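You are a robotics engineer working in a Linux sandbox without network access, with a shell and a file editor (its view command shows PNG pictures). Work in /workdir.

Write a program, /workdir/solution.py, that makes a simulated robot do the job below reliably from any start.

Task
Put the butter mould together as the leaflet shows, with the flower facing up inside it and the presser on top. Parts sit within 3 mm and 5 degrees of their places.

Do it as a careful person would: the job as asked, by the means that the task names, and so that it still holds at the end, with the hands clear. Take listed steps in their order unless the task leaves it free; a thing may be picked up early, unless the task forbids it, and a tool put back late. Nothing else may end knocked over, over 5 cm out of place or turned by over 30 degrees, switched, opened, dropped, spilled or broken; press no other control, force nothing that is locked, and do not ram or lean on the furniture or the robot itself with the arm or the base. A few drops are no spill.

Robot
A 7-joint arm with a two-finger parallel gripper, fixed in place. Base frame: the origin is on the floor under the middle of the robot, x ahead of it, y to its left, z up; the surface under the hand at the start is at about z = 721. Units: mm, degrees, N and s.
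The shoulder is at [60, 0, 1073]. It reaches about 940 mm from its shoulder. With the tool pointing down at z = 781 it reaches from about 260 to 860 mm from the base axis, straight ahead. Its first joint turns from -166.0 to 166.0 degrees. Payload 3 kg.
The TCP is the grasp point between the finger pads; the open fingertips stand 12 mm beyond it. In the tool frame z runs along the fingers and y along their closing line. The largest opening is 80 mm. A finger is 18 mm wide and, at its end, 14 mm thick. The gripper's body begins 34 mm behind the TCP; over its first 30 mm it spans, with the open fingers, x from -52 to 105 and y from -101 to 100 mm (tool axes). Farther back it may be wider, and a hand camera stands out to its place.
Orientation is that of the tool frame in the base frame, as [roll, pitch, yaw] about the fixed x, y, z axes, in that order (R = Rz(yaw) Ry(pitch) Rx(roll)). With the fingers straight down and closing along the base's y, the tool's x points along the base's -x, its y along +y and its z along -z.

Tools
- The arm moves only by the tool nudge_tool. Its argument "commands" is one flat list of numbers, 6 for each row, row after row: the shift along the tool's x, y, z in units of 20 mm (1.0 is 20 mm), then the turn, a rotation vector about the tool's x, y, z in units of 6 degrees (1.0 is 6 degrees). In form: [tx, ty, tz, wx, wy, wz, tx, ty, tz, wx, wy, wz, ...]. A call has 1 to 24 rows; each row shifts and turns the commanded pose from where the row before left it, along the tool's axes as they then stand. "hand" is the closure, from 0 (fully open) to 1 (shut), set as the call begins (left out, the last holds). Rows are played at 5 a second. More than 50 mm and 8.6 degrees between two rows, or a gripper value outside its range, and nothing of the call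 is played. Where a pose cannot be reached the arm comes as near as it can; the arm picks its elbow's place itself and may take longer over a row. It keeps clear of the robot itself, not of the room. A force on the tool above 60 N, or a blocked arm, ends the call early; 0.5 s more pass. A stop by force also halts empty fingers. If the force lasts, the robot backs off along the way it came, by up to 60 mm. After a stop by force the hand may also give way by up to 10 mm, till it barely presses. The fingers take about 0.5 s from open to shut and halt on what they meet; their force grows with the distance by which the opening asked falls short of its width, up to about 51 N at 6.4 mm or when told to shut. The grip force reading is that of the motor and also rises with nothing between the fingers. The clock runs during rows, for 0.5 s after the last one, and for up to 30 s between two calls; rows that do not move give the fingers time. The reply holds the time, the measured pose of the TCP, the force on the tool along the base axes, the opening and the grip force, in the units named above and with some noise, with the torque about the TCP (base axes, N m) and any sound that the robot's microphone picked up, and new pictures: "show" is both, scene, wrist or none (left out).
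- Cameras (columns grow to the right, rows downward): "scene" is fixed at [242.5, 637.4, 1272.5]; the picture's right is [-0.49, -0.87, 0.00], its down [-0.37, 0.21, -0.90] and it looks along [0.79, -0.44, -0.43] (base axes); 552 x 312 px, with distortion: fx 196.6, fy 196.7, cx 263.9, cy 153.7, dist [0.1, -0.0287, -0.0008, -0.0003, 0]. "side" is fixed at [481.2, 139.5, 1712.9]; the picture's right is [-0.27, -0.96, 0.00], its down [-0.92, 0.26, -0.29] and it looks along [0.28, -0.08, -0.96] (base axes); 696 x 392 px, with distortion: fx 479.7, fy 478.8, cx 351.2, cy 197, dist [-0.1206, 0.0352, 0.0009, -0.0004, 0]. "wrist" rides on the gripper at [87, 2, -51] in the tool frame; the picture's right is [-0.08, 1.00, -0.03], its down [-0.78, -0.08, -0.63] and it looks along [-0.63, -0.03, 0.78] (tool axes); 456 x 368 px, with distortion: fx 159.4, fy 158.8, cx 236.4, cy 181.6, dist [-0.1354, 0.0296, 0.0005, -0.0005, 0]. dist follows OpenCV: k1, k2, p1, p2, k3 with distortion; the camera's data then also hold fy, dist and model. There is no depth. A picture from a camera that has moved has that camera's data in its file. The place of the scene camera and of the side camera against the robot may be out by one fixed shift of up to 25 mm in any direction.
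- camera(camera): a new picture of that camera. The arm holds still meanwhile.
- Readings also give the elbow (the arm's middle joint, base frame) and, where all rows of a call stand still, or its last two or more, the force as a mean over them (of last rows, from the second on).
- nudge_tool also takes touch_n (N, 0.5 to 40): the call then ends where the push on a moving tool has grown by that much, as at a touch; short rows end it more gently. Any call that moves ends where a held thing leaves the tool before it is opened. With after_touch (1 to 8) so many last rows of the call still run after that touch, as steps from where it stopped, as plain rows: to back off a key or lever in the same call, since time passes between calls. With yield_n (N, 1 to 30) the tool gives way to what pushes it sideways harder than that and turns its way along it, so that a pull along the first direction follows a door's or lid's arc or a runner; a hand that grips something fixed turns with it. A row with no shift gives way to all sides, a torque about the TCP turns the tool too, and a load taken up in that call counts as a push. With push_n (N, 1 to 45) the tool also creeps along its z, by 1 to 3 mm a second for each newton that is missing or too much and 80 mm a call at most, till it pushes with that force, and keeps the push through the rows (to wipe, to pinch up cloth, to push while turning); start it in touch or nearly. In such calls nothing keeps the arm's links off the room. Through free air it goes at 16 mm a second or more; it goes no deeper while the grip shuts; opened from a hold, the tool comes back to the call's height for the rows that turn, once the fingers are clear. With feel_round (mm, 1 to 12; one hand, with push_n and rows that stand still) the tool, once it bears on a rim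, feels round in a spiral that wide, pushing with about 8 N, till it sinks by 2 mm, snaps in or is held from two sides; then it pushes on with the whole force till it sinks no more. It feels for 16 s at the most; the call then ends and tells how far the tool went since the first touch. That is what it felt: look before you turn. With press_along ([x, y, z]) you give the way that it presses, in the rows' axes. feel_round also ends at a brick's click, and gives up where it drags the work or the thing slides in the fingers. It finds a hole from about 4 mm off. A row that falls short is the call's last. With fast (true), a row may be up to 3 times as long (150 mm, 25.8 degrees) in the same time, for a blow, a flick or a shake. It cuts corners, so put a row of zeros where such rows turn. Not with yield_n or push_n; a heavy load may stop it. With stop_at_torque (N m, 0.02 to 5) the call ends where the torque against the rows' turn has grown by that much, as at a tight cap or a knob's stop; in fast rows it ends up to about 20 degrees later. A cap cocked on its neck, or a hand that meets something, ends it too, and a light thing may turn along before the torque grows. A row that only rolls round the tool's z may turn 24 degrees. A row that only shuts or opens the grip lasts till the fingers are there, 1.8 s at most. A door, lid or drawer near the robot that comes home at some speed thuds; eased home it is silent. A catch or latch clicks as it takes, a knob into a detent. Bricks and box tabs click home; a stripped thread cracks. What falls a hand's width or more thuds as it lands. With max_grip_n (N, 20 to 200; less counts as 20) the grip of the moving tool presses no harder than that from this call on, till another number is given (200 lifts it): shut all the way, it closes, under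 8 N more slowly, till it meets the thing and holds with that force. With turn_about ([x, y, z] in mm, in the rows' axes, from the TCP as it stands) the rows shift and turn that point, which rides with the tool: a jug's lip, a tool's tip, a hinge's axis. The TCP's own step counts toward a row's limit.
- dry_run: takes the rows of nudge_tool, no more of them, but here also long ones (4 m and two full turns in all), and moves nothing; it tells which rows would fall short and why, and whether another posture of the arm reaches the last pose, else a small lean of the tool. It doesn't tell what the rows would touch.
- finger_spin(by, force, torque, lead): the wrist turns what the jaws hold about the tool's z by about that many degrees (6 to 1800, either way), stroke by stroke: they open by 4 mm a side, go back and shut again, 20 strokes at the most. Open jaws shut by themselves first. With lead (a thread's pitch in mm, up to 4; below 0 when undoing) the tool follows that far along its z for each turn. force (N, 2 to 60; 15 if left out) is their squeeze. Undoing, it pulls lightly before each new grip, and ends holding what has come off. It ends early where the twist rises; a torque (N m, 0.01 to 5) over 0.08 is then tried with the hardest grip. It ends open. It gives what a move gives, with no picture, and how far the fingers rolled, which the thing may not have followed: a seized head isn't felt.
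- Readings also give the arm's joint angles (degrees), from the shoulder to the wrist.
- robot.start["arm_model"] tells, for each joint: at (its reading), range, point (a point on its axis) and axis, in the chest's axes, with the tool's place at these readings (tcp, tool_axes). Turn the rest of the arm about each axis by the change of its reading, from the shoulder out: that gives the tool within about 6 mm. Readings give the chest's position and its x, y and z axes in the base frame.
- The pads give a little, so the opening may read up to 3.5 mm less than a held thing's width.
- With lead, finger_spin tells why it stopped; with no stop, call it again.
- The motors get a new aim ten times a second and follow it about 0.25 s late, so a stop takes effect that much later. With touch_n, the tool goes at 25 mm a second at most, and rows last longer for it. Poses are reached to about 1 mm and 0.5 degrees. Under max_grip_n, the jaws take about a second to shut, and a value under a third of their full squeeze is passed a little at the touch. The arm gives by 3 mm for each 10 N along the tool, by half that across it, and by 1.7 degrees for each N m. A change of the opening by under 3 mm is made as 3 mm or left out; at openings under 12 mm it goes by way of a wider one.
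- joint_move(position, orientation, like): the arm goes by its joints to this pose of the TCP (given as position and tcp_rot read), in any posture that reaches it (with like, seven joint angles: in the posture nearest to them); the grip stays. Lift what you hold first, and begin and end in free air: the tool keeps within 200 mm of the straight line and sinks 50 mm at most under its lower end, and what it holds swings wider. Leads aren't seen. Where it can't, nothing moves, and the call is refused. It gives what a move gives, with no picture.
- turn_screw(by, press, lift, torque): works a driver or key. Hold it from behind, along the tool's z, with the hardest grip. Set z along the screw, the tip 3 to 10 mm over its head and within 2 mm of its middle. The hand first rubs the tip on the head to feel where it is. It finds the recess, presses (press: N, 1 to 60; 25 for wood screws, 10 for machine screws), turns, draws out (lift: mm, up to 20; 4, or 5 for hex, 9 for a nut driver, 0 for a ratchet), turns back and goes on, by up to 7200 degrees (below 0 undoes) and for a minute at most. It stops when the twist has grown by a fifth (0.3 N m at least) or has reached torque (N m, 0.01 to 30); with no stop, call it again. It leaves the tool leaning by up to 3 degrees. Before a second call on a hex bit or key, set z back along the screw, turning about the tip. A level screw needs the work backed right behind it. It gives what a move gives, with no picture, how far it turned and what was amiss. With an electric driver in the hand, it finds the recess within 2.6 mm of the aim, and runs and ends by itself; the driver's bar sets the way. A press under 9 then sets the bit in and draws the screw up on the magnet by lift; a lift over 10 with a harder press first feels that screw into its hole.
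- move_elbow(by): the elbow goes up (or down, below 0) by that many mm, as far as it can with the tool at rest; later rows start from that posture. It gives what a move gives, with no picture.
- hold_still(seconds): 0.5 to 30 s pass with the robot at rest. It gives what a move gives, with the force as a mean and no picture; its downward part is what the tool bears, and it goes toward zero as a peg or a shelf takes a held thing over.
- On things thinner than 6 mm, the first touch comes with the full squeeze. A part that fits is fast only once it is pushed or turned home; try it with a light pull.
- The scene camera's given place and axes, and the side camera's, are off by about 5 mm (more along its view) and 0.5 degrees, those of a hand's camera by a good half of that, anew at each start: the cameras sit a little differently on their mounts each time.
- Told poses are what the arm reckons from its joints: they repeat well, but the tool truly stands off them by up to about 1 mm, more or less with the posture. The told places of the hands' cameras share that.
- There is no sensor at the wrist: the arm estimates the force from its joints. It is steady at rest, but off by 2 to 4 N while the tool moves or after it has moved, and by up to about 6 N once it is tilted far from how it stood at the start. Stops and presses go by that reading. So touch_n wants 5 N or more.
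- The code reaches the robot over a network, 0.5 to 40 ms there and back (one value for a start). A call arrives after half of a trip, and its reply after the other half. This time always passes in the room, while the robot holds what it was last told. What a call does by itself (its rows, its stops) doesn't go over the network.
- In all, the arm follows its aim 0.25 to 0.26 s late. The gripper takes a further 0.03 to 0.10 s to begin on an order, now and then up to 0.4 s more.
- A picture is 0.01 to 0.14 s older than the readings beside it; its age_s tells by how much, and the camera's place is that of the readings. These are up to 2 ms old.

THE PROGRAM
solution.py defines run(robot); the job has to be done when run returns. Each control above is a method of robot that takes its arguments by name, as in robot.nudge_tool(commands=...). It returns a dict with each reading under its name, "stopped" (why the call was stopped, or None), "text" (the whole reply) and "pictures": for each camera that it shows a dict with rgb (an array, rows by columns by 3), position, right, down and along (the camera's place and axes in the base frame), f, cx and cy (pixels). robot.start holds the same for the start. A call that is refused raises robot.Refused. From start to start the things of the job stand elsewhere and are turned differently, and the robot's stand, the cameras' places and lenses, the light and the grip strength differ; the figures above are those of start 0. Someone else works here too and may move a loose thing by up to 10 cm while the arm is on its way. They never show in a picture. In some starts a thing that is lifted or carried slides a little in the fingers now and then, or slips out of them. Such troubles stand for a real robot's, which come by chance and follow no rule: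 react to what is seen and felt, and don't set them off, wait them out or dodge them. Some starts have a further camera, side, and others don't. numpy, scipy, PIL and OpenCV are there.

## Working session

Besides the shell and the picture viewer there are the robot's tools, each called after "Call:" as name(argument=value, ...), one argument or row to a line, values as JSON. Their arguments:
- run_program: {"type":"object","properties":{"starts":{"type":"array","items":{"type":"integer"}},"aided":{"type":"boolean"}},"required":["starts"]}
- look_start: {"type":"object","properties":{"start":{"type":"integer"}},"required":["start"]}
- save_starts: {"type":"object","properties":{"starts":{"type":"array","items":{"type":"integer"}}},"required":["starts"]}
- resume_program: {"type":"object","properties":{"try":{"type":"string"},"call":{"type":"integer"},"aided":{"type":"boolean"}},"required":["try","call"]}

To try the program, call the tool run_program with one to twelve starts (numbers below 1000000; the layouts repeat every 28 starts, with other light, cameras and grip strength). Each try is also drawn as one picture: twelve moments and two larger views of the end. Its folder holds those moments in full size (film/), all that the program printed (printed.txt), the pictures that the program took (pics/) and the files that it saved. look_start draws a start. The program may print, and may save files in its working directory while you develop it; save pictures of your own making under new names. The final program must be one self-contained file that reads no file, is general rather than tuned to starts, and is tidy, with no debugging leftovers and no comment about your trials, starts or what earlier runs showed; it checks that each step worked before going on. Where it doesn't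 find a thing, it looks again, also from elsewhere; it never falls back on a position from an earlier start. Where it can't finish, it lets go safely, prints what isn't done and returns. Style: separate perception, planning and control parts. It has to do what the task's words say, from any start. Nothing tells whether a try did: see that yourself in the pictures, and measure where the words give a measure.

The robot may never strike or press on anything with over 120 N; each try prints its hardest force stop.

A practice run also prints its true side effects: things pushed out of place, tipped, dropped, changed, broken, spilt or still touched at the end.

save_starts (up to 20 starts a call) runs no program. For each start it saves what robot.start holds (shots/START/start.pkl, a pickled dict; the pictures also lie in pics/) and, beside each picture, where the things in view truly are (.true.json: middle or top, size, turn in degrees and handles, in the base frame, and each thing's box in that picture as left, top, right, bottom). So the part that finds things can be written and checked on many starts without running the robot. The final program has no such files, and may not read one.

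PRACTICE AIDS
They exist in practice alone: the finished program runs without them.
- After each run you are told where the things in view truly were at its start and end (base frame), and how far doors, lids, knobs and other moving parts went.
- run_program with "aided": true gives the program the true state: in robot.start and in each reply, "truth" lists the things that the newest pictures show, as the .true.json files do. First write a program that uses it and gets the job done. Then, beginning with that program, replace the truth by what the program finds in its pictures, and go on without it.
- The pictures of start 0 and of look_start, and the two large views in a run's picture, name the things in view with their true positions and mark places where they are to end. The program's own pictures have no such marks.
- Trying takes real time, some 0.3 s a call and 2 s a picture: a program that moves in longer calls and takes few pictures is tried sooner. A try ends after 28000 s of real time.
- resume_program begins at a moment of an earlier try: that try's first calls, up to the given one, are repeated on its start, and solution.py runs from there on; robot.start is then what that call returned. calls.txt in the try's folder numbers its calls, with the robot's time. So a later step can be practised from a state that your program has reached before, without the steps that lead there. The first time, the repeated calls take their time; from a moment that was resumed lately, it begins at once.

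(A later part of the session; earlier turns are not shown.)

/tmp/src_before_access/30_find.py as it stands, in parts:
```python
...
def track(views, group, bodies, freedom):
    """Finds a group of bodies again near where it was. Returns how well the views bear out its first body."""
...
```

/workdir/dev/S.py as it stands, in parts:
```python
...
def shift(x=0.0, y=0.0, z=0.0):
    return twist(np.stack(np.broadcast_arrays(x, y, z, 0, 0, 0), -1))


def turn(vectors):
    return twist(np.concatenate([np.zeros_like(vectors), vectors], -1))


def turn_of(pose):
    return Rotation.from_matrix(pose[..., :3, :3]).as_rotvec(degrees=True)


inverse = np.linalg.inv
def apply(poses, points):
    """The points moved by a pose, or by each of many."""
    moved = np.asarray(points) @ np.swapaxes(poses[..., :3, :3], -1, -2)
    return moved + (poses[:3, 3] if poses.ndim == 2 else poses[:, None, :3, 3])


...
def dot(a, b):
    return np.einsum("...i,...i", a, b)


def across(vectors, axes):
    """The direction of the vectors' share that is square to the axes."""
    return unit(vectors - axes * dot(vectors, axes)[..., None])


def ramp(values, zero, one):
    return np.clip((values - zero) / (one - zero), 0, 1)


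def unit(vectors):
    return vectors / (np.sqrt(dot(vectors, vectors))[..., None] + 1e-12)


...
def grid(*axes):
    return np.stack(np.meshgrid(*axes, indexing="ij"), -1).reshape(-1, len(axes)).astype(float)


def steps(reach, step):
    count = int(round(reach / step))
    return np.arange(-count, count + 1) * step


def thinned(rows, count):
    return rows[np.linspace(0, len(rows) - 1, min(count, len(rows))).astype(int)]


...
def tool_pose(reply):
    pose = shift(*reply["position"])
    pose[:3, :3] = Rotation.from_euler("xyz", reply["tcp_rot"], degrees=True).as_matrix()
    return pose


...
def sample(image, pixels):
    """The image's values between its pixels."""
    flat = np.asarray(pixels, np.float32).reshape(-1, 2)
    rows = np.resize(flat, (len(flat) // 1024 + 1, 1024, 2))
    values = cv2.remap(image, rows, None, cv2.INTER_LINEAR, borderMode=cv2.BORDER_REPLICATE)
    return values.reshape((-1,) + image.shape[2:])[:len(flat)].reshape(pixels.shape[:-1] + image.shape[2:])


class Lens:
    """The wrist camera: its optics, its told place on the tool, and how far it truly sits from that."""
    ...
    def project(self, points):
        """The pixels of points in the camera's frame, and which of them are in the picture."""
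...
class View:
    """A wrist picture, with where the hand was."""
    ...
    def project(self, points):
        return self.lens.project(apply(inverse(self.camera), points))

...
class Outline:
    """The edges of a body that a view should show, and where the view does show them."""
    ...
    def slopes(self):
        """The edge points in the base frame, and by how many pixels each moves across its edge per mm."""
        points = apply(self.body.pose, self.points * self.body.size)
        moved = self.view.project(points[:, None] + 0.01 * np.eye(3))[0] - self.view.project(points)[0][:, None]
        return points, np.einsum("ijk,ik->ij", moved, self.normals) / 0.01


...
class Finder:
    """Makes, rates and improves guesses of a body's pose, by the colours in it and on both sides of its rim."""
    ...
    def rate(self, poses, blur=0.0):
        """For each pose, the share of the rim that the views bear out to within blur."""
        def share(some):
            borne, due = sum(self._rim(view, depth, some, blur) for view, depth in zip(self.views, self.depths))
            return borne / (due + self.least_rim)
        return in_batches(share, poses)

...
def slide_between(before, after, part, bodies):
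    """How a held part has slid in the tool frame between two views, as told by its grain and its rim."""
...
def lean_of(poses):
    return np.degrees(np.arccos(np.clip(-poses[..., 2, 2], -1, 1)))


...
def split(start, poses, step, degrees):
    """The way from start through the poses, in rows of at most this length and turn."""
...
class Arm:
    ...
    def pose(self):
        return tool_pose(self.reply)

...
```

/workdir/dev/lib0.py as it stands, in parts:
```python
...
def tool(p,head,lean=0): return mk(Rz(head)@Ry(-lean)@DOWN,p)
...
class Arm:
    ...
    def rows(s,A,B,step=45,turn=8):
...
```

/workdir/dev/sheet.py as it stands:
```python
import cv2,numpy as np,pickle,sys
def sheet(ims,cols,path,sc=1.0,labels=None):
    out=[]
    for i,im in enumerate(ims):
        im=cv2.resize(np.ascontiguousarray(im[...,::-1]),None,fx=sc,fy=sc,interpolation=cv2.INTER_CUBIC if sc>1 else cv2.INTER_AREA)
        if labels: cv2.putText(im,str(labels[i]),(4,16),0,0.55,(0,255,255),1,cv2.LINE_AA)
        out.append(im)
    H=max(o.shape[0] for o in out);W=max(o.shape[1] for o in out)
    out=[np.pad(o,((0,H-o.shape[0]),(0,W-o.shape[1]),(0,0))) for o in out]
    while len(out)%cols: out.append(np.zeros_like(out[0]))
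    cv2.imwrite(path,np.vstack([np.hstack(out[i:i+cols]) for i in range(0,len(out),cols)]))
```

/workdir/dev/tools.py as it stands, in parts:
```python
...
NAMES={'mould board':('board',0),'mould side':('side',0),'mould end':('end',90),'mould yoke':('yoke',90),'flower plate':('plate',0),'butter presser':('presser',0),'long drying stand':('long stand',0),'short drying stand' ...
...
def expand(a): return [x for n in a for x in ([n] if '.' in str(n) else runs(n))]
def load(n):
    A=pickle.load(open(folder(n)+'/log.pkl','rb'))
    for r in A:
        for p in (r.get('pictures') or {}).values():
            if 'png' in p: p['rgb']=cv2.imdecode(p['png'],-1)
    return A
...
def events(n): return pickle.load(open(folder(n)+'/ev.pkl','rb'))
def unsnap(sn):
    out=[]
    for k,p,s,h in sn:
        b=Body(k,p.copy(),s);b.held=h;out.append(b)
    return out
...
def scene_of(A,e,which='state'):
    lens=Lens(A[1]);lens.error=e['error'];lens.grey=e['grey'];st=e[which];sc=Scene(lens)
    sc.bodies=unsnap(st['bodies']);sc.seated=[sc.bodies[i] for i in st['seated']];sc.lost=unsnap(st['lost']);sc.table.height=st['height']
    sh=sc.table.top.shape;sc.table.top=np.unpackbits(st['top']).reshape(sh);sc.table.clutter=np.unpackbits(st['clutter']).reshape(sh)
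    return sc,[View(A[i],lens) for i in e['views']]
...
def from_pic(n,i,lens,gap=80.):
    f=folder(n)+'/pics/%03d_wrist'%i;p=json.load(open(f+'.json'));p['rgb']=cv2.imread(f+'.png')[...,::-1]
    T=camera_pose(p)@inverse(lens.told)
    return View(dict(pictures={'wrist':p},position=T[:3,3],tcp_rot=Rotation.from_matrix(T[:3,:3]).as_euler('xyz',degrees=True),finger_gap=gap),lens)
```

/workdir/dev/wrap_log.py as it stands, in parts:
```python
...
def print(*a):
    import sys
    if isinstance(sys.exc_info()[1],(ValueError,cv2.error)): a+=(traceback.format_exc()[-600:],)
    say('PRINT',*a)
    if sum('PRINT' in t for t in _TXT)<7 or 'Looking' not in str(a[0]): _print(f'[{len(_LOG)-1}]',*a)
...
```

```bash
cd /workdir; sed -n '/    def rate/,/    def improve/p' src/30_find.py; cd dev; cat > f209b.py <<'EOF'
from tools import *
A=load('25.209');E=events('25.209')
e=[x for x in E if x['what']=='plan'][3];sc,_=scene_of(A,e);lens=sc.lens
V={i:from_pic('24.209',i,lens,g) for i,g in ((65,30),(68,30),(69,8.5),(71,8.5),(73,8.5),(76,8.5),(80,8.5),(89,8.5),(90,8.5))}
p=sc.bodies[e['part']];ims=[]
for i in (65,68): sc.track([V[i]],p)
p.pose=inverse(V[69].tool)@p.pose;p.pose=shift(y=-p.pose[1,3])@p.pose;p.held=True;g=p.pose
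def draw(v,hyps):
    k=6;im=cv2.resize(np.clip(v.rgb*1.3,0,255).astype(np.uint8),None,fx=k,fy=k,interpolation=cv2.INTER_CUBIC)
    for j,(d,a) in enumerate(hyps):
        P=v.tool@shift(z=4+d)@turn(a*Y)@shift(z=-4)@g
        for x,z in [(a*x,b*z) for a in (-1,1) for b in (-1,1) for x,z in ((29,26.2),(27.2,28))]:
            w=apply(P,np.array([[x,-5,z],[x,5,z]])*p.size)
            if z<0 and apply(inverse(v.tool),w)[0,0]<0: continue
            q=(v.project(w)[0]+.5)*k-.5;q=q[q[:,0].argsort()]
            cv2.line(im,tuple((q[1]+(14*j+3,0)).astype(int)),tuple((q[1]+(14*j+15,0)).astype(int)),[(0,255,255),(255,0,255),(255,255,0)][j],1)
    return im[150*k:330*k,210*k:290*k,::-1]
ims=[draw(V[69],[(0,0)])]+[draw(V[i],[(11,0),(10,5),(12,9.5)]) for i in (71,73,76)]
cv2.imwrite('/workdir/v/a.png',np.hstack(ims))
EOF
python3 f209b.py
```

```text
    def rate(self, poses, blur=0.0):
        """For each pose, the share of the rim that the views bear out to within blur."""
        def share(some):
            borne, due = sum(self._rim(view, depth, some, blur) for view, depth in zip(self.views, self.depths))
            return borne / (due + self.least_rim)
        return in_batches(share, poses)

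    def _rim(self, view, depth, poses, blur):
        shape, lens = self.body.shape, view.lens
        points, a, b = shape.points[self.probes] * self.body.size, shape.normals_a[self.probes], shape.normals_b[self.probes]
        poses = inverse(view.camera) @ poses
        eyes = -np.einsum("nji,nj->ni", poses[:, :3, :3], poses[:, :3, 3])
        n, k = np.nonzero((eyes @ a.T - dot(points, a)) * (eyes @ b.T - dot(points, b)) < 0)
        rays = points[k] - eyes[n]
        far = np.sqrt(dot(rays, rays))
        out = np.cross(shape.tangents[self.probes][k], rays)
        length = np.sqrt(dot(out, out)) + 1e-9
        out *= (np.sign(dot(out, (a + b)[k])) * np.maximum(blur, 1.5 * far / lens.focal[0]) / length)[:, None]
        rays, out = (np.einsum("nij,nj->ni", poses[n, :3, :3], v) for v in (rays, out))
        (inner, inner_shown), (outer, outer_shown) = lens.project(rays - out), lens.project(rays + out)
        shown = inner_shown & outer_shown
        inner, outer = (tuple((pixels[shown] + 0.5).astype(int).T[::-1]) for pixels in (inner, outer))
        colour = shape.colours[self.probes][k[shown]]
        step = (view.tones[inner] - view.tones[outer]) * (1, 2, 2)
        evidence = view.colours[(colour, *inner)] * ramp(np.sqrt(dot(step, step)), 0.08, 0.45)
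        evidence *= 1 - 0.35 * view.colours[(colour, *outer)] * (depth[outer] == FAR)
        weight = (length / far)[shown] * (depth[inner] > far[shown] - 4)
        return np.array([np.bincount(n[shown], w, len(poses)) for w in (weight * evidence, weight)])

    def peaks(self, poses, count):
        """The best of the poses, no two of them alike."""
        poses = poses[np.argsort(-self.rate(poses, self.blur))[:2000]]
        marks = np.hstack([poses[:, :3, 3], np.abs(poses[:, :3, :3]) @ self.body.half])
        left = np.ones(len(poses), bool)
        for _ in range(count):
            if left.any():
                best = left.argmax()
                left &= np.linalg.norm(marks - marks[best], axis=1) > 2.5 * self.blur
                yield poses[best]

    def improve(self, pose, spread, blurs, count=150):
```

View /workdir/v/a.png

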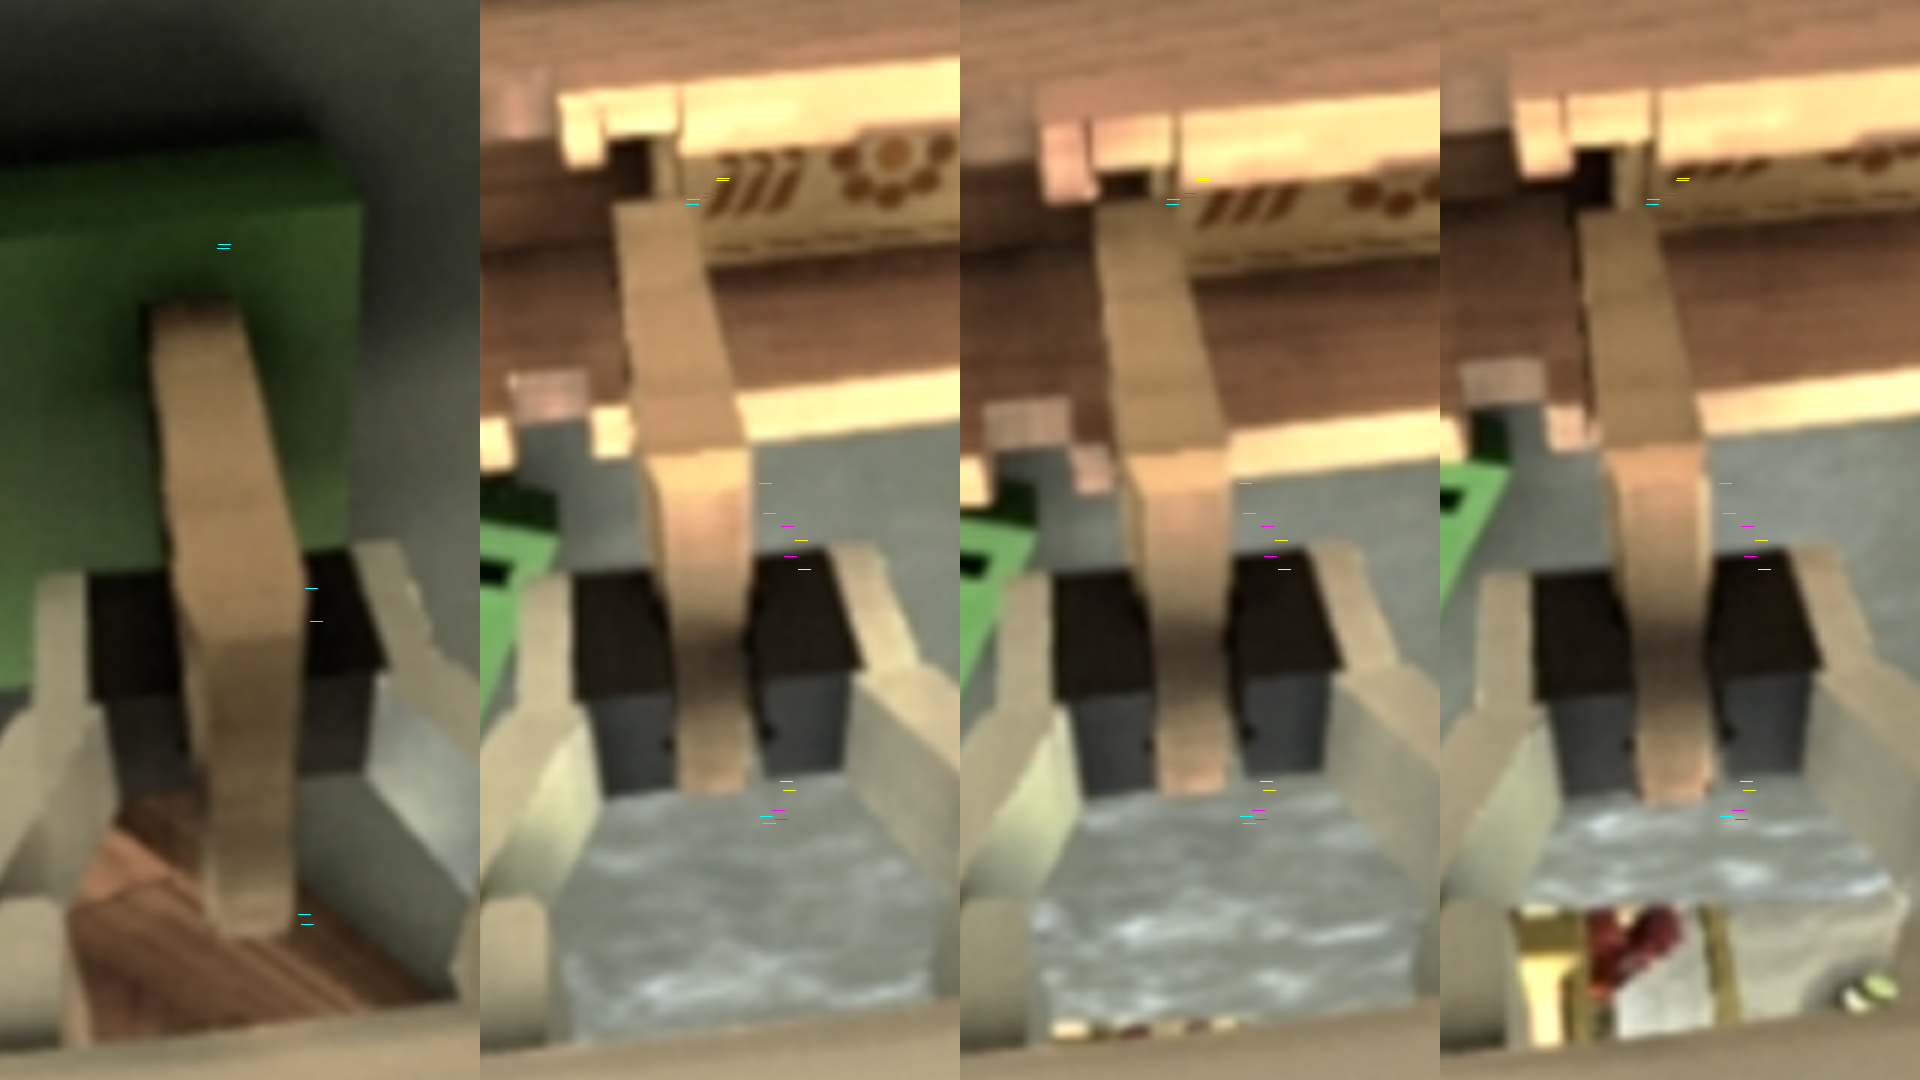

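```bash
cd /workdir/dev; cat > mkslide.py <<'EOF'
from tools import *
D=[]
for n in expand(['8','9','10','11','12','13','14','15','16','17','19','20','21','22','23','25']):
    try: A,E=load(n),events(n)
    except Exception: continue
    for e in E:
        if e['what']!='grip': continue
        i=e['views'][0];B=unsnap(e['post']);p=B[e['group'][0]]
        def tr(r):
            c=[t for t in r.get('truth',[]) if NAMES.get(t['name'],[0])[0]==p.kind]
            c=[t for t in c if np.linalg.norm(apply(inverse(tool_pose(r)),np.array(t['centre'],float))-p.middle)<30]
            return c[0] if c else None
        t0=tr(A[i])
        if not t0: continue
        k=0
        for j in range(i+1,min(i+9,len(A))):
            r=A[j]
            if 'finger_gap' not in r: continue
            if abs(r['finger_gap']-A[i]['finger_gap'])>3: break
            if 'wrist' in (r.get('pictures') or {}) and tr(r):
                t=tr(r);d=apply(inverse(tool_pose(r)),np.array(t['centre'],float))-apply(inverse(tool_pose(A[i])),np.array(t0['centre'],float))
                slim=lambda r:{**{q:r[q] for q in('position','tcp_rot','finger_gap')},'pictures':{'wrist':{q:v for q,v in r['pictures']['wrist'].items() if q!='rgb'}}}
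                D.append(dict(n=n,i=i,j=j,a=slim(A[i]),b=slim(r),e=e,d=d,tilt=t['tilt'],kind=p.kind,k=k));k+=1
                if k==2: break
pickle.dump(D,open('slides.pkl','wb'))
print(len(D))
EOF
python3 mkslide.py; cat > evslide.py <<'EOF'
from tools import *
D=pickle.load(open('slides.pkl','rb'));L={}
def case(c):
    for r in (c['a'],c['b']):
        p=r['pictures']['wrist'];p['rgb']=cv2.imdecode(p['png'],-1)
    if c['n'] not in L: L.clear();L[c['n']]=Lens(c['a'])
    lens=L[c['n']];lens.error=c['e']['error'];lens.grey=c['e']['grey'];B=unsnap(c['e']['post'])
    return View(c['a'],lens),View(c['b'],lens),B[c['e']['group'][0]],B
if __name__=='__main__':
  for c in D:
    if np.linalg.norm(c['d'])<1.9 or not c['k']: continue
    v,w,p,B=case(c);s=slide_between(v,w,p,B);P=s@p.pose
    t=lambda P:np.degrees(np.arccos(np.clip((w.tool@P)[2,2],-1,1)))
    print(c['n'],c['j'],c['kind'],'lean %2.0f'%lean_of(v.tool),'true',c['d'][::2].round(1),'est',(P-p.pose)[:3:2,3].round(1),'swing %.1f'%turn_of(s)[1],'tilt true',c['tilt'],'est %.1f unslid %.1f'%(t(P),t(p.pose)))
EOF
python3 evslide.py | sort -k3,3
```

```text
1567Traceback (most recent call last):
  File "/workdir/dev/evslide.py", line 12, in <module>
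    v,w,p,B=case(c);s=slide_between(v,w,p,B);P=s@p.pose
            ~~~~^^^
  File "/workdir/dev/evslide.py", line 5, in case
    p=r['pictures']['wrist'];p['rgb']=cv2.imdecode(p['png'],-1)
                                                   ~^^^^^^^
KeyError: 'png'
```

```bash
cd /workdir/dev; sed -i "s/if q!='rgb'}/if q!='rgb' or 'png' not in r['pictures']['wrist']}/" mkslide.py; sed -i "s/p\['rgb'\]=cv2.imdecode(p\['png'\],-1)/p['rgb']=cv2.imdecode(p['png'],-1) if 'png' in p else p['rgb']/" evslide.py; python3 mkslide.py; python3 evslide.py | sort -k3,3
```

```text
1567
10.15 64 end lean  0 true [-1.1 11.5] est [ 1.2 11. ] swing 1.5 tilt true 14 est 12.9 unslid 14.4
13.21 157 end lean 65 true [1.2 0.5] est [0. 0.] swing 0.0 tilt true 0 est 0.3 unslid 0.3
13.27 170 end lean  0 true [-1.8 -0.8] est [0. 0.] swing 0.0 tilt true 0 est 0.1 unslid 0.1
15.30 86 end lean  5 true [-2.2  0.2] est [0. 0.] swing 0.0 tilt true 1 est 0.2 unslid 0.2
16.49 117 end lean 20 true [ 2.2 -0.3] est [0. 0.] swing 0.0 tilt true 90 est 89.9 unslid 89.9
17.42 111 end lean 15 true [ 1.9 -0.6] est [0. 0.] swing 0.0 tilt true 0 est 0.2 unslid 0.2
20.113 56 end lean  0 true [2.  0.2] est [0. 0.] swing 0.0 tilt true 0 est 0.2 unslid 0.2
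23.126 234 end lean 28 true [-1.9 -1.8] est [0. 0.] swing 0.0 tilt true 89 est 90.0 unslid 90.0
23.126 253 end lean 50 true [-1.9  1. ] est [0. 0.] swing 0.0 tilt true 63 est 63.7 unslid 63.7
25.209 55 end lean  0 true [-1.  16.2] est [-0.1  7. ] swing -0.5 tilt true 1 est 0.5 unslid 0.0
13.21 37 plate lean 10 true [-0.9  2.5] est [0.3 2.5] swing -1.0 tilt true 0 est 0.1 unslid 1.1
15.30 42 plate lean  0 true [-0.4 10.1] est [-0.6 10. ] swing -1.5 tilt true 1 est 1.5 unslid 0.1
15.34 29 plate lean 10 true [1.  3.4] est [0.3 3.5] swing 2.0 tilt true 0 est 0.1 unslid 1.9
20.118 35 plate lean 25 true [-0.3 -0.6] est [0. 0.] swing 0.0 tilt true 0 est 0.1 unslid 0.1
22.124 27 plate lean  5 true [-0.1  1.8] est [0. 0.] swing 0.0 tilt true 3 est 0.0 unslid 0.0
8.13 21 plate lean  5 true [-1.6  2.6] est [-0.5  2.7] swing -4.0 tilt true 4 est 3.7 unslid 0.3
15.35 109 presser lean  5 true [ 1.2 -0.6] est [0. 0.] swing 0.0 tilt true 0 est 0.3 unslid 0.3
15.43 123 presser lean  5 true [-0.3  0.5] est [0. 0.] swing 0.0 tilt true 0 est 0.2 unslid 0.2
20.118 123 presser lean  5 true [2.1 0.4] est [0. 0.] swing 0.0 tilt true 0 est 0.1 unslid 0.1
20.118 21 presser lean  5 true [-1.3 -0.6] est [0. 0.] swing 0.0 tilt true 0 est 0.1 unslid 0.1
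23.126 315 presser lean  0 true [ 2.8 -1.2] est [0. 0.] swing 0.0 tilt true 1 est 0.2 unslid 0.2
8.8 116 presser lean 30 true [0.1 1.1] est [0. 0.] swing 0.0 tilt true 0 est 0.2 unslid 0.2
13.21 64 side lean 16 true [0.1 3.7] est [0.1 4.2] swing -3.0 tilt true 90 est 90.1 unslid 90.1
13.21 77 side lean 65 true [-2.  1.] est [0. 0.] swing 0.0 tilt true 0 est 0.2 unslid 0.2
14.31 285 side lean  6 true [1.8 0.3] est [0. 0.] swing 0.0 tilt true 1 est 0.6 unslid 0.6
14.31 324 side lean  5 true [-1.1 -0.1] est [0. 0.] swing 0.0 tilt true 1 est 0.2 unslid 0.2
14.51 72 side lean 15 true [-3.7 13.4] est [-4.  12.9] swing 0.0 tilt true 1 est 0.6 unslid 0.6
15.33 45 side lean  5 true [ 1.8 13.6] est [ 1.7 11.4] swing -1.0 tilt true 1 est 0.9 unslid 0.2
16.48 34 side lean  5 true [-2.2 -0.5] est [0. 0.] swing 0.0 tilt true 0 est 0.3 unslid 0.3
20.118 48 side lean  5 true [ 1.2 -0.2] est [0. 0.] swing 0.0 tilt true 0 est 0.1 unslid 0.1
20.118 60 side lean  5 true [-1.4 -0.8] est [0. 0.] swing 0.0 tilt true 0 est 0.1 unslid 0.1
22.124 83 side lean 55 true [-2.2  0.4] est [0. 0.] swing 0.0 tilt true 0 est 0.1 unslid 0.1
23.123 195 side lean 10 true [-1.6 -0.3] est [0. 0.] swing 0.0 tilt true 0 est 0.1 unslid 0.1
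23.125 139 side lean  5 true [-0.6 -0.3] est [0. 0.] swing 0.0 tilt true 0 est 0.1 unslid 0.1
23.125 176 side lean  5 true [-0.6  1.1] est [0. 0.] swing 0.0 tilt true 0 est 0.0 unslid 0.0
23.125 43 side lean  5 true [-0.8  0.6] est [0. 0.] swing 0.0 tilt true 0 est 0.1 unslid 0.1
23.126 148 side lean  0 true [-0.3 -1.3] est [0. 0.] swing 0.0 tilt true 1 est 0.1 unslid 0.1
23.126 185 side lean  0 true [2.  0.3] est [0. 0.] swing 0.0 tilt true 0 est 0.0 unslid 0.0
8.8 48 side lean  5 true [-0.3  0.6] est [0. 0.] swing 0.0 tilt true 0 est 0.2 unslid 0.2
11.20 193 yoke lean 20 true [0.1 3. ] est [-0.6  1.4] swing 0.0 tilt true 90 est 90.0 unslid 90.0
13.21 194 yoke lean  0 true [0.3 1.9] est [0. 0.] swing 0.0 tilt true 0 est 0.1 unslid 0.1
13.24 158 yoke lean 49 true [-2.   3.2] est [0. 0.] swing 0.0 tilt true 20 est 16.1 unslid 16.1
13.26 115 yoke lean 10 true [-0.  -0.8] est [0. 0.] swing 0.0 tilt true 0 est 0.1 unslid 0.1
14.31 248 yoke lean 10 true [-1.3 -0.5] est [0. 0.] swing 0.0 tilt true 1 est 0.3 unslid 0.3
15.37 83 yoke lean 10 true [0.5 2.8] est [0. 0.] swing 0.0 tilt true 0 est 4.7 unslid 4.7
15.37 98 yoke lean 10 true [0.5 2.3] est [0. 0.] swing 0.0 tilt true 3 est 0.1 unslid 0.1
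16.46 80 yoke lean 10 true [0.6 4.8] est [-1.1  5.1] swing -4.0 tilt true 1 est 0.6 unslid 4.6
17.42 153 yoke lean 45 true [-1.2  0.2] est [0. 0.] swing 0.0 tilt true 0 est 0.3 unslid 0.3
17.54 160 yoke lean 10 true [0.5 1.9] est [0.2 3. ] swing 4.0 tilt true 4 est 3.9 unslid 0.2
17.55 124 yoke lean 29 true [-2.3 -1.1] est [0. 0.] swing 0.0 tilt true 90 est 90.0 unslid 90.0
17.55 175 yoke lean 10 true [1.5 4.9] est [0. 0.] swing 0.0 tilt true 1 est 2.0 unslid 2.0
20.118 98 yoke lean 10 true [-2. -0.] est [0. 0.] swing 0.0 tilt true 0 est 0.1 unslid 0.1
23.125 237 yoke lean 15 true [-2.5  2.2] est [0. 0.] swing 0.0 tilt true 90 est 90.2 unslid 90.2
23.126 290 yoke lean 10 true [0.4 0.8] est [0. 0.] swing 0.0 tilt true 0 est 0.2 unslid 0.2
9.15 109 yoke lean  0 true [-0.5  5.3] est [-0.2  5. ] swing -0.5 tilt true 0 est 0.5 unslid 0.1
```

```bash
cd /workdir/dev; cat > sl4.py <<'EOF'
from evslide import *
def terms(before, after, part, bodies, rows):
    lens, depth, finder = before.lens, before.depth([part]), Finder([after], part, bodies)
    own = depth < before.depth(finder.others)
    inside = np.argwhere(cv2.erode(own.astype(np.uint8), np.ones((5, 5)), borderValue=0))
    if len(inside) < 100: return None
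    at = tuple(thinned(inside, 1200).T)
    points, grain = apply(lens.mount, lens.rays[at] * depth[at][:, None]), before.grain[at]
    down = across(-before.tool[2, :3] - after.tool[2, :3], Y)
    def slides(rows): return shift(*(rows[:, :2] @ [down, np.cross(Y, down)] + 4 * Z).T) @ turn(rows[:, 2:] * Y) @ shift(z=-4)
    o=Outline(after,part.at(after.tool@part.pose),[])
    edge,sl=o.slopes();wt=o.worth*np.linalg.norm(unit(sl)@after.tool[:3,:3:2],axis=1)**2;edge=apply(inverse(after.tool),edge)
    def f(rows):
        M=inverse(lens.mount) @ slides(rows)
        seen = sample(after.grain, lens.project(apply(M, points))[0])
        match = dot(seen, grain).sum(1) / np.sqrt(dot(seen, seen).sum(1) * dot(grain, grain).sum() + 1e-9)
        px=lens.project(apply(M,edge))[0]
        st=(sample(after.tones,px+1.2*o.normals)-sample(after.tones,px-1.2*o.normals))*(1,2,2)
        ev=ramp(np.sqrt(dot(st,st)),0.05,0.35)@wt/(wt.sum()+4)
        return np.column_stack([match, finder.rate(after.tool @ slides(rows) @ part.pose),ev])
    T=np.vstack([f(rows[i:i+100]) for i in range(0,len(rows),100)])
    P=slides(rows)@part.pose
    return dict(T=T.astype(np.float32),d=(P[:,:3,3]-part.middle).astype(np.float32),tilt=np.degrees(np.arccos(np.clip((after.tool@P)[:,2,2],-1,1))).astype(np.float32),down=down,mid=part.middle,downs=(-before.tool[2,:3],-after.tool[2,:3]))
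ROWS=grid(np.arange(22),[0],steps(21,1.5))
if __name__=='__main__':
    h=int(sys.argv[1]);out=[];t0=__import__('time').time()
    C=[c for i,c in enumerate(D) if c['d'][2]>1.7 or i%3==0][h::2]
    for c in C:
        r=terms(*case(c),ROWS)
        if r: out.append(({k:c[k] for k in('n','j','kind','d','tilt')},r))
    if h==0:
        exec(open('f209b.py').read().split('def draw')[0])
        for i in (71,73,76): out.append((dict(n='24.209',j=i,kind='end',d=np.array([0,0,15.5]),tilt=-1),terms(V[69],V[i],p,sc.bodies,ROWS)))
    pickle.dump(out,open(f'terms{h}.pkl','wb'));print(len(out),__import__('time').time()-t0)
EOF
python3 sl4.py 0 & python3 sl4.py 1; wait
cat > sl5.py <<'EOF'
from tools import *
ROWS=grid(np.arange(22),[0],steps(21,1.5));z=np.abs(ROWS).sum(1).argmin()
C=sum((pickle.load(open(f'terms{h}.pkl','rb')) for h in (0,1)),[])
def est(r,w,th,off):
    arm=r['mid']-4*Z;hang=[np.degrees(np.arctan2(np.cross(arm,d)[1],arm[::2]@d[::2])) for d in r['downs']]
    beyond=np.abs(ROWS[:,2]-np.clip(ROWS[:,2],min(0,*hang),max(0,*hang)))
    s=r['T']@w-np.abs(ROWS)@(0.005,0.02,0.008)-off*beyond;k=s.argmax()
    return (k if s[k]>s[z]+th else z),s[k]-s[z]
opts=[((1,1,0),.25,0),((1,1,0),.25,.03),((1,1,1),.25,.03),((1,1,1),.35,.03),((1,.5,1),.3,.03),((1,1,.6),.3,.03)]
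for c,r in C:
    if c['d'][2]>2.4:
        print(c['n'],c['j'],c['kind'],c['d'][::2].round(1),c['tilt'],' | '.join('%2d %4.1f t%2.0f %.2f'%(*ROWS[k,::2],r['tilt'][k],g) for k,g in (est(r,*o) for o in opts[:3]+opts[4:])))
for o in opts:
    F=[(c,*est(r,*o)) for c,r in C if c['d'][2]<1.5];F=[(c['n'],c['j'],c['kind'],*ROWS[k,::2].tolist(),round(float(g),2)) for c,k,g in F if k!=z]
    print(o,len(F),F[:12])
EOF
python3 sl5.py
```

```text
274 42.07963991165161
278 44.174232482910156
8.13 20 plate [-1.5  2.8] 4  1 -4.5 t 4 0.99 |  1 -4.5 t 4 0.99 |  1 -4.5 t 4 1.30 |  1 -4.5 t 4 1.19 |  1 -4.5 t 4 1.18
9.15 108 yoke [0.2 5.9] 0  5  0.0 t 0 0.50 |  5  0.0 t 0 0.50 |  5 -1.5 t 2 1.04 |  5 -1.5 t 2 0.93 |  5  0.0 t 0 0.82
10.15 63 end [-1.4 12.1] 0 11  0.0 t 0 0.68 | 11  0.0 t 0 0.68 | 11  0.0 t 0 1.08 | 10 -1.5 t 1 0.91 | 11  0.0 t 0 0.92
11.20 193 yoke [0.1 3. ] 90  2  0.0 t90 0.29 |  2  0.0 t90 0.29 |  1  0.0 t90 0.48 |  1  0.0 t90 0.37 |  2  0.0 t90 0.39
13.21 37 plate [-0.9  2.5] 0  2 -1.5 t 0 0.71 |  3  0.0 t 1 0.67 |  2 -1.5 t 0 1.00 |  2 -1.5 t 0 0.98 |  2 -1.5 t 0 0.87
13.21 64 side [0.1 3.7] 90  2 -3.0 t90 0.29 |  2 -3.0 t90 0.29 |  2 -3.0 t90 0.53 |  2 -3.0 t90 0.41 |  2 -3.0 t90 0.43
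13.24 157 yoke [-2.4  2.8] 45  0  0.0 t41 0.19 |  0  0.0 t41 0.19 |  0 -6.0 t47 0.30 |  0  0.0 t41 0.29 |  0  0.0 t41 0.24
14.51 71 side [-3.1 14.2] 0 15  0.0 t 0 0.76 | 15  0.0 t 0 0.76 | 14  0.0 t 0 1.18 | 14  0.0 t 0 1.03 | 14  0.0 t 0 1.00
15.30 40 plate [1.3 5.5] 1  5 -1.5 t 2 1.13 |  5 -1.5 t 2 1.13 |  5 -1.5 t 2 1.51 |  5 -1.5 t 2 1.27 |  5 -1.5 t 2 1.36
15.33 45 side [ 1.8 13.6] 1 10 -3.0 t 3 0.83 | 10 -3.0 t 3 0.78 | 10 -3.0 t 3 0.93 | 11 -3.0 t 3 0.78 | 10 -3.0 t 3 0.87
15.34 29 plate [1.  3.4] 0  3  3.0 t 1 0.78 |  3  3.0 t 1 0.78 |  2  1.5 t 0 1.07 |  3  1.5 t 0 0.99 |  3  1.5 t 0 0.95
15.37 82 yoke [0.8 2.7] 4  3  4.5 t 4 0.32 |  0  0.0 t 0 0.19 |  3  3.0 t 3 0.57 |  3  3.0 t 3 0.45 |  3  3.0 t 3 0.41
16.46 79 yoke [0.8 5.2] 3  4 -4.5 t 5 0.49 |  4 -4.5 t 5 0.36 |  4 -4.5 t 5 0.75 |  4 -4.5 t 5 0.65 |  4 -4.5 t 5 0.59
17.55 174 yoke [0.7 5.1] 3  5  3.0 t 3 0.26 |  0  0.0 t 0 0.21 |  6  1.5 t 2 0.71 |  6  1.5 t 2 0.57 |  5  1.5 t 2 0.50
25.209 55 end [-1.  16.2] 1  7  0.0 t 0 0.35 |  7  0.0 t 0 0.35 |  7  0.0 t 0 0.36 |  7  0.0 t 0 0.32 |  7  0.0 t 0 0.36
24.209 71 end [ 0.  15.5] -1 10  4.5 t 4 0.31 |  7  0.0 t 0 0.28 | 13 -3.0 t 3 0.47 | 13 -3.0 t 3 0.40 |  9  3.0 t 3 0.36
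24.209 73 end [ 0.  15.5] -1  8  1.5 t 4 0.32 |  7  0.0 t 5 0.30 | 17  3.0 t 2 0.50 | 17  3.0 t 2 0.41 | 15  0.0 t 5 0.36
24.209 76 end [ 0.  15.5] -1  7  0.0 t10 0.32 |  7  0.0 t10 0.32 | 15  0.0 t10 0.41 | 15  0.0 t10 0.33 |  8  1.5 t 9 0.36
8.13 21 plate [-1.6  2.6] 4  1 -4.5 t 4 0.70 |  1 -4.5 t 4 0.70 |  1 -4.5 t 4 0.91 |  1 -4.5 t 4 0.91 |  1 -4.5 t 4 0.83
9.15 109 yoke [-0.5  5.3] 0  5  0.0 t 0 0.47 |  5  0.0 t 0 0.47 |  5  0.0 t 0 0.85 |  4 -1.5 t 2 0.76 |  5  0.0 t 0 0.70
10.15 64 end [-1.1 11.5] 14 11  1.5 t13 0.62 | 11  1.5 t13 0.62 | 11  1.5 t13 0.97 | 11  1.5 t13 0.85 | 11  1.5 t13 0.83
11.20 192 yoke [0.2 2.9] 90  2  0.0 t90 0.46 |  2  0.0 t90 0.46 |  2  0.0 t90 0.68 |  2  0.0 t90 0.44 |  2  0.0 t90 0.59
13.21 36 plate [-0.5  2.6] 1  2 -1.5 t 2 0.83 |  2 -1.5 t 2 0.78 |  2 -1.5 t 2 1.12 |  2 -1.5 t 2 1.04 |  2 -1.5 t 2 0.99
13.21 63 side [0.2 3.4] 90  3 -4.5 t90 0.41 |  3 -4.5 t90 0.41 |  3 -4.5 t90 0.93 |  3 -4.5 t90 0.76 |  3 -4.5 t90 0.72
13.24 158 yoke [-2.   3.2] 20  0  0.0 t16 0.00 |  0  0.0 t16 0.00 |  0  0.0 t16 0.06 |  0  0.0 t16 0.06 |  0  0.0 t16 0.02
14.51 72 side [-3.7 13.4] 1 16  0.0 t 1 0.69 | 16  0.0 t 1 0.69 | 14  0.0 t 1 1.15 | 14  0.0 t 1 1.01 | 14  0.0 t 1 0.96
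15.30 42 plate [-0.4 10.1] 1 10 -1.5 t 2 0.96 | 10 -1.5 t 2 0.96 | 10 -1.5 t 2 1.27 | 10 -1.5 t 2 1.10 | 10 -1.5 t 2 1.15
15.33 44 side [ 1.4 14.1] 1 10 -3.0 t 3 0.77 | 12 -1.5 t 1 0.76 | 11 -3.0 t 3 0.86 | 11 -3.0 t 3 0.74 | 11 -3.0 t 3 0.80
15.34 28 plate [1.1 3.5] 2  3  1.5 t 2 1.28 |  3  1.5 t 2 1.28 |  3  1.5 t 2 1.51 |  3  1.5 t 2 1.20 |  3  1.5 t 2 1.42
15.37 83 yoke [0.5 2.8] 0  0  0.0 t 5 0.22 |  0  0.0 t 5 0.14 |  3  3.0 t 2 0.42 |  3  3.0 t 2 0.33 |  0  0.0 t 5 0.30
16.46 80 yoke [0.6 4.8] 1  4 -4.5 t 0 0.49 |  4 -3.0 t 2 0.42 |  4 -4.5 t 0 0.73 |  4 -4.5 t 0 0.65 |  4 -4.5 t 0 0.60
17.55 175 yoke [1.5 4.9] 1  0  0.0 t 2 0.24 |  0  0.0 t 2 0.15 |  5  1.5 t 0 0.57 |  5  1.5 t 0 0.47 |  5  1.5 t 0 0.40
25.209 54 end [-1.  16.4] 1  0  0.0 t 0 0.24 |  0  0.0 t 0 0.20 | 15 -1.5 t 2 0.45 | 15 -1.5 t 2 0.38 | 16  0.0 t 0 0.35
((1, 1, 0), 0.25, 0) 2 [('11.20', 293, 'presser', 1.0, -1.5, 0.53), ('12.25', 113, 'plate', 1.0, 1.5, 0.38)]
((1, 1, 0), 0.25, 0.03) 2 [('11.20', 293, 'presser', 1.0, -1.5, 0.53), ('12.25', 113, 'plate', 1.0, 1.5, 0.38)]
((1, 1, 1), 0.25, 0.03) 7 [('11.20', 293, 'presser', 0.0, -1.5, 0.46), ('19.110', 191, 'yoke', 1.0, 1.5, 0.48), ('12.25', 113, 'plate', 0.0, 1.5, 0.68), ('14.51', 124, 'end', 1.0, 0.0, 0.26), ('16.50', 105, 'yoke', 2.0, -3.0, 0.31), ('22.123', 76, 'side', 0.0, -1.5, 0.26), ('23.126', 136, 'end', 2.0, -1.5, 0.61)]
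((1, 1, 1), 0.35, 0.03) 4 [('11.20', 293, 'presser', 0.0, -1.5, 0.46), ('19.110', 191, 'yoke', 1.0, 1.5, 0.48), ('12.25', 113, 'plate', 0.0, 1.5, 0.68), ('23.126', 136, 'end', 2.0, -1.5, 0.61)]
((1, 0.5, 1), 0.3, 0.03) 4 [('11.20', 293, 'presser', 0.0, -1.5, 0.41), ('19.110', 191, 'yoke', 1.0, 1.5, 0.43), ('12.25', 113, 'plate', 0.0, 1.5, 0.56), ('23.126', 136, 'end', 2.0, -1.5, 0.54)]
((1, 1, 0.6), 0.3, 0.03) 4 [('11.20', 293, 'presser', 0.0, -1.5, 0.49), ('19.110', 191, 'yoke', 1.0, 1.5, 0.32), ('12.25', 113, 'plate', 0.0, 1.5, 0.54), ('23.126', 136, 'end', 2.0, -1.5, 0.38)]
```

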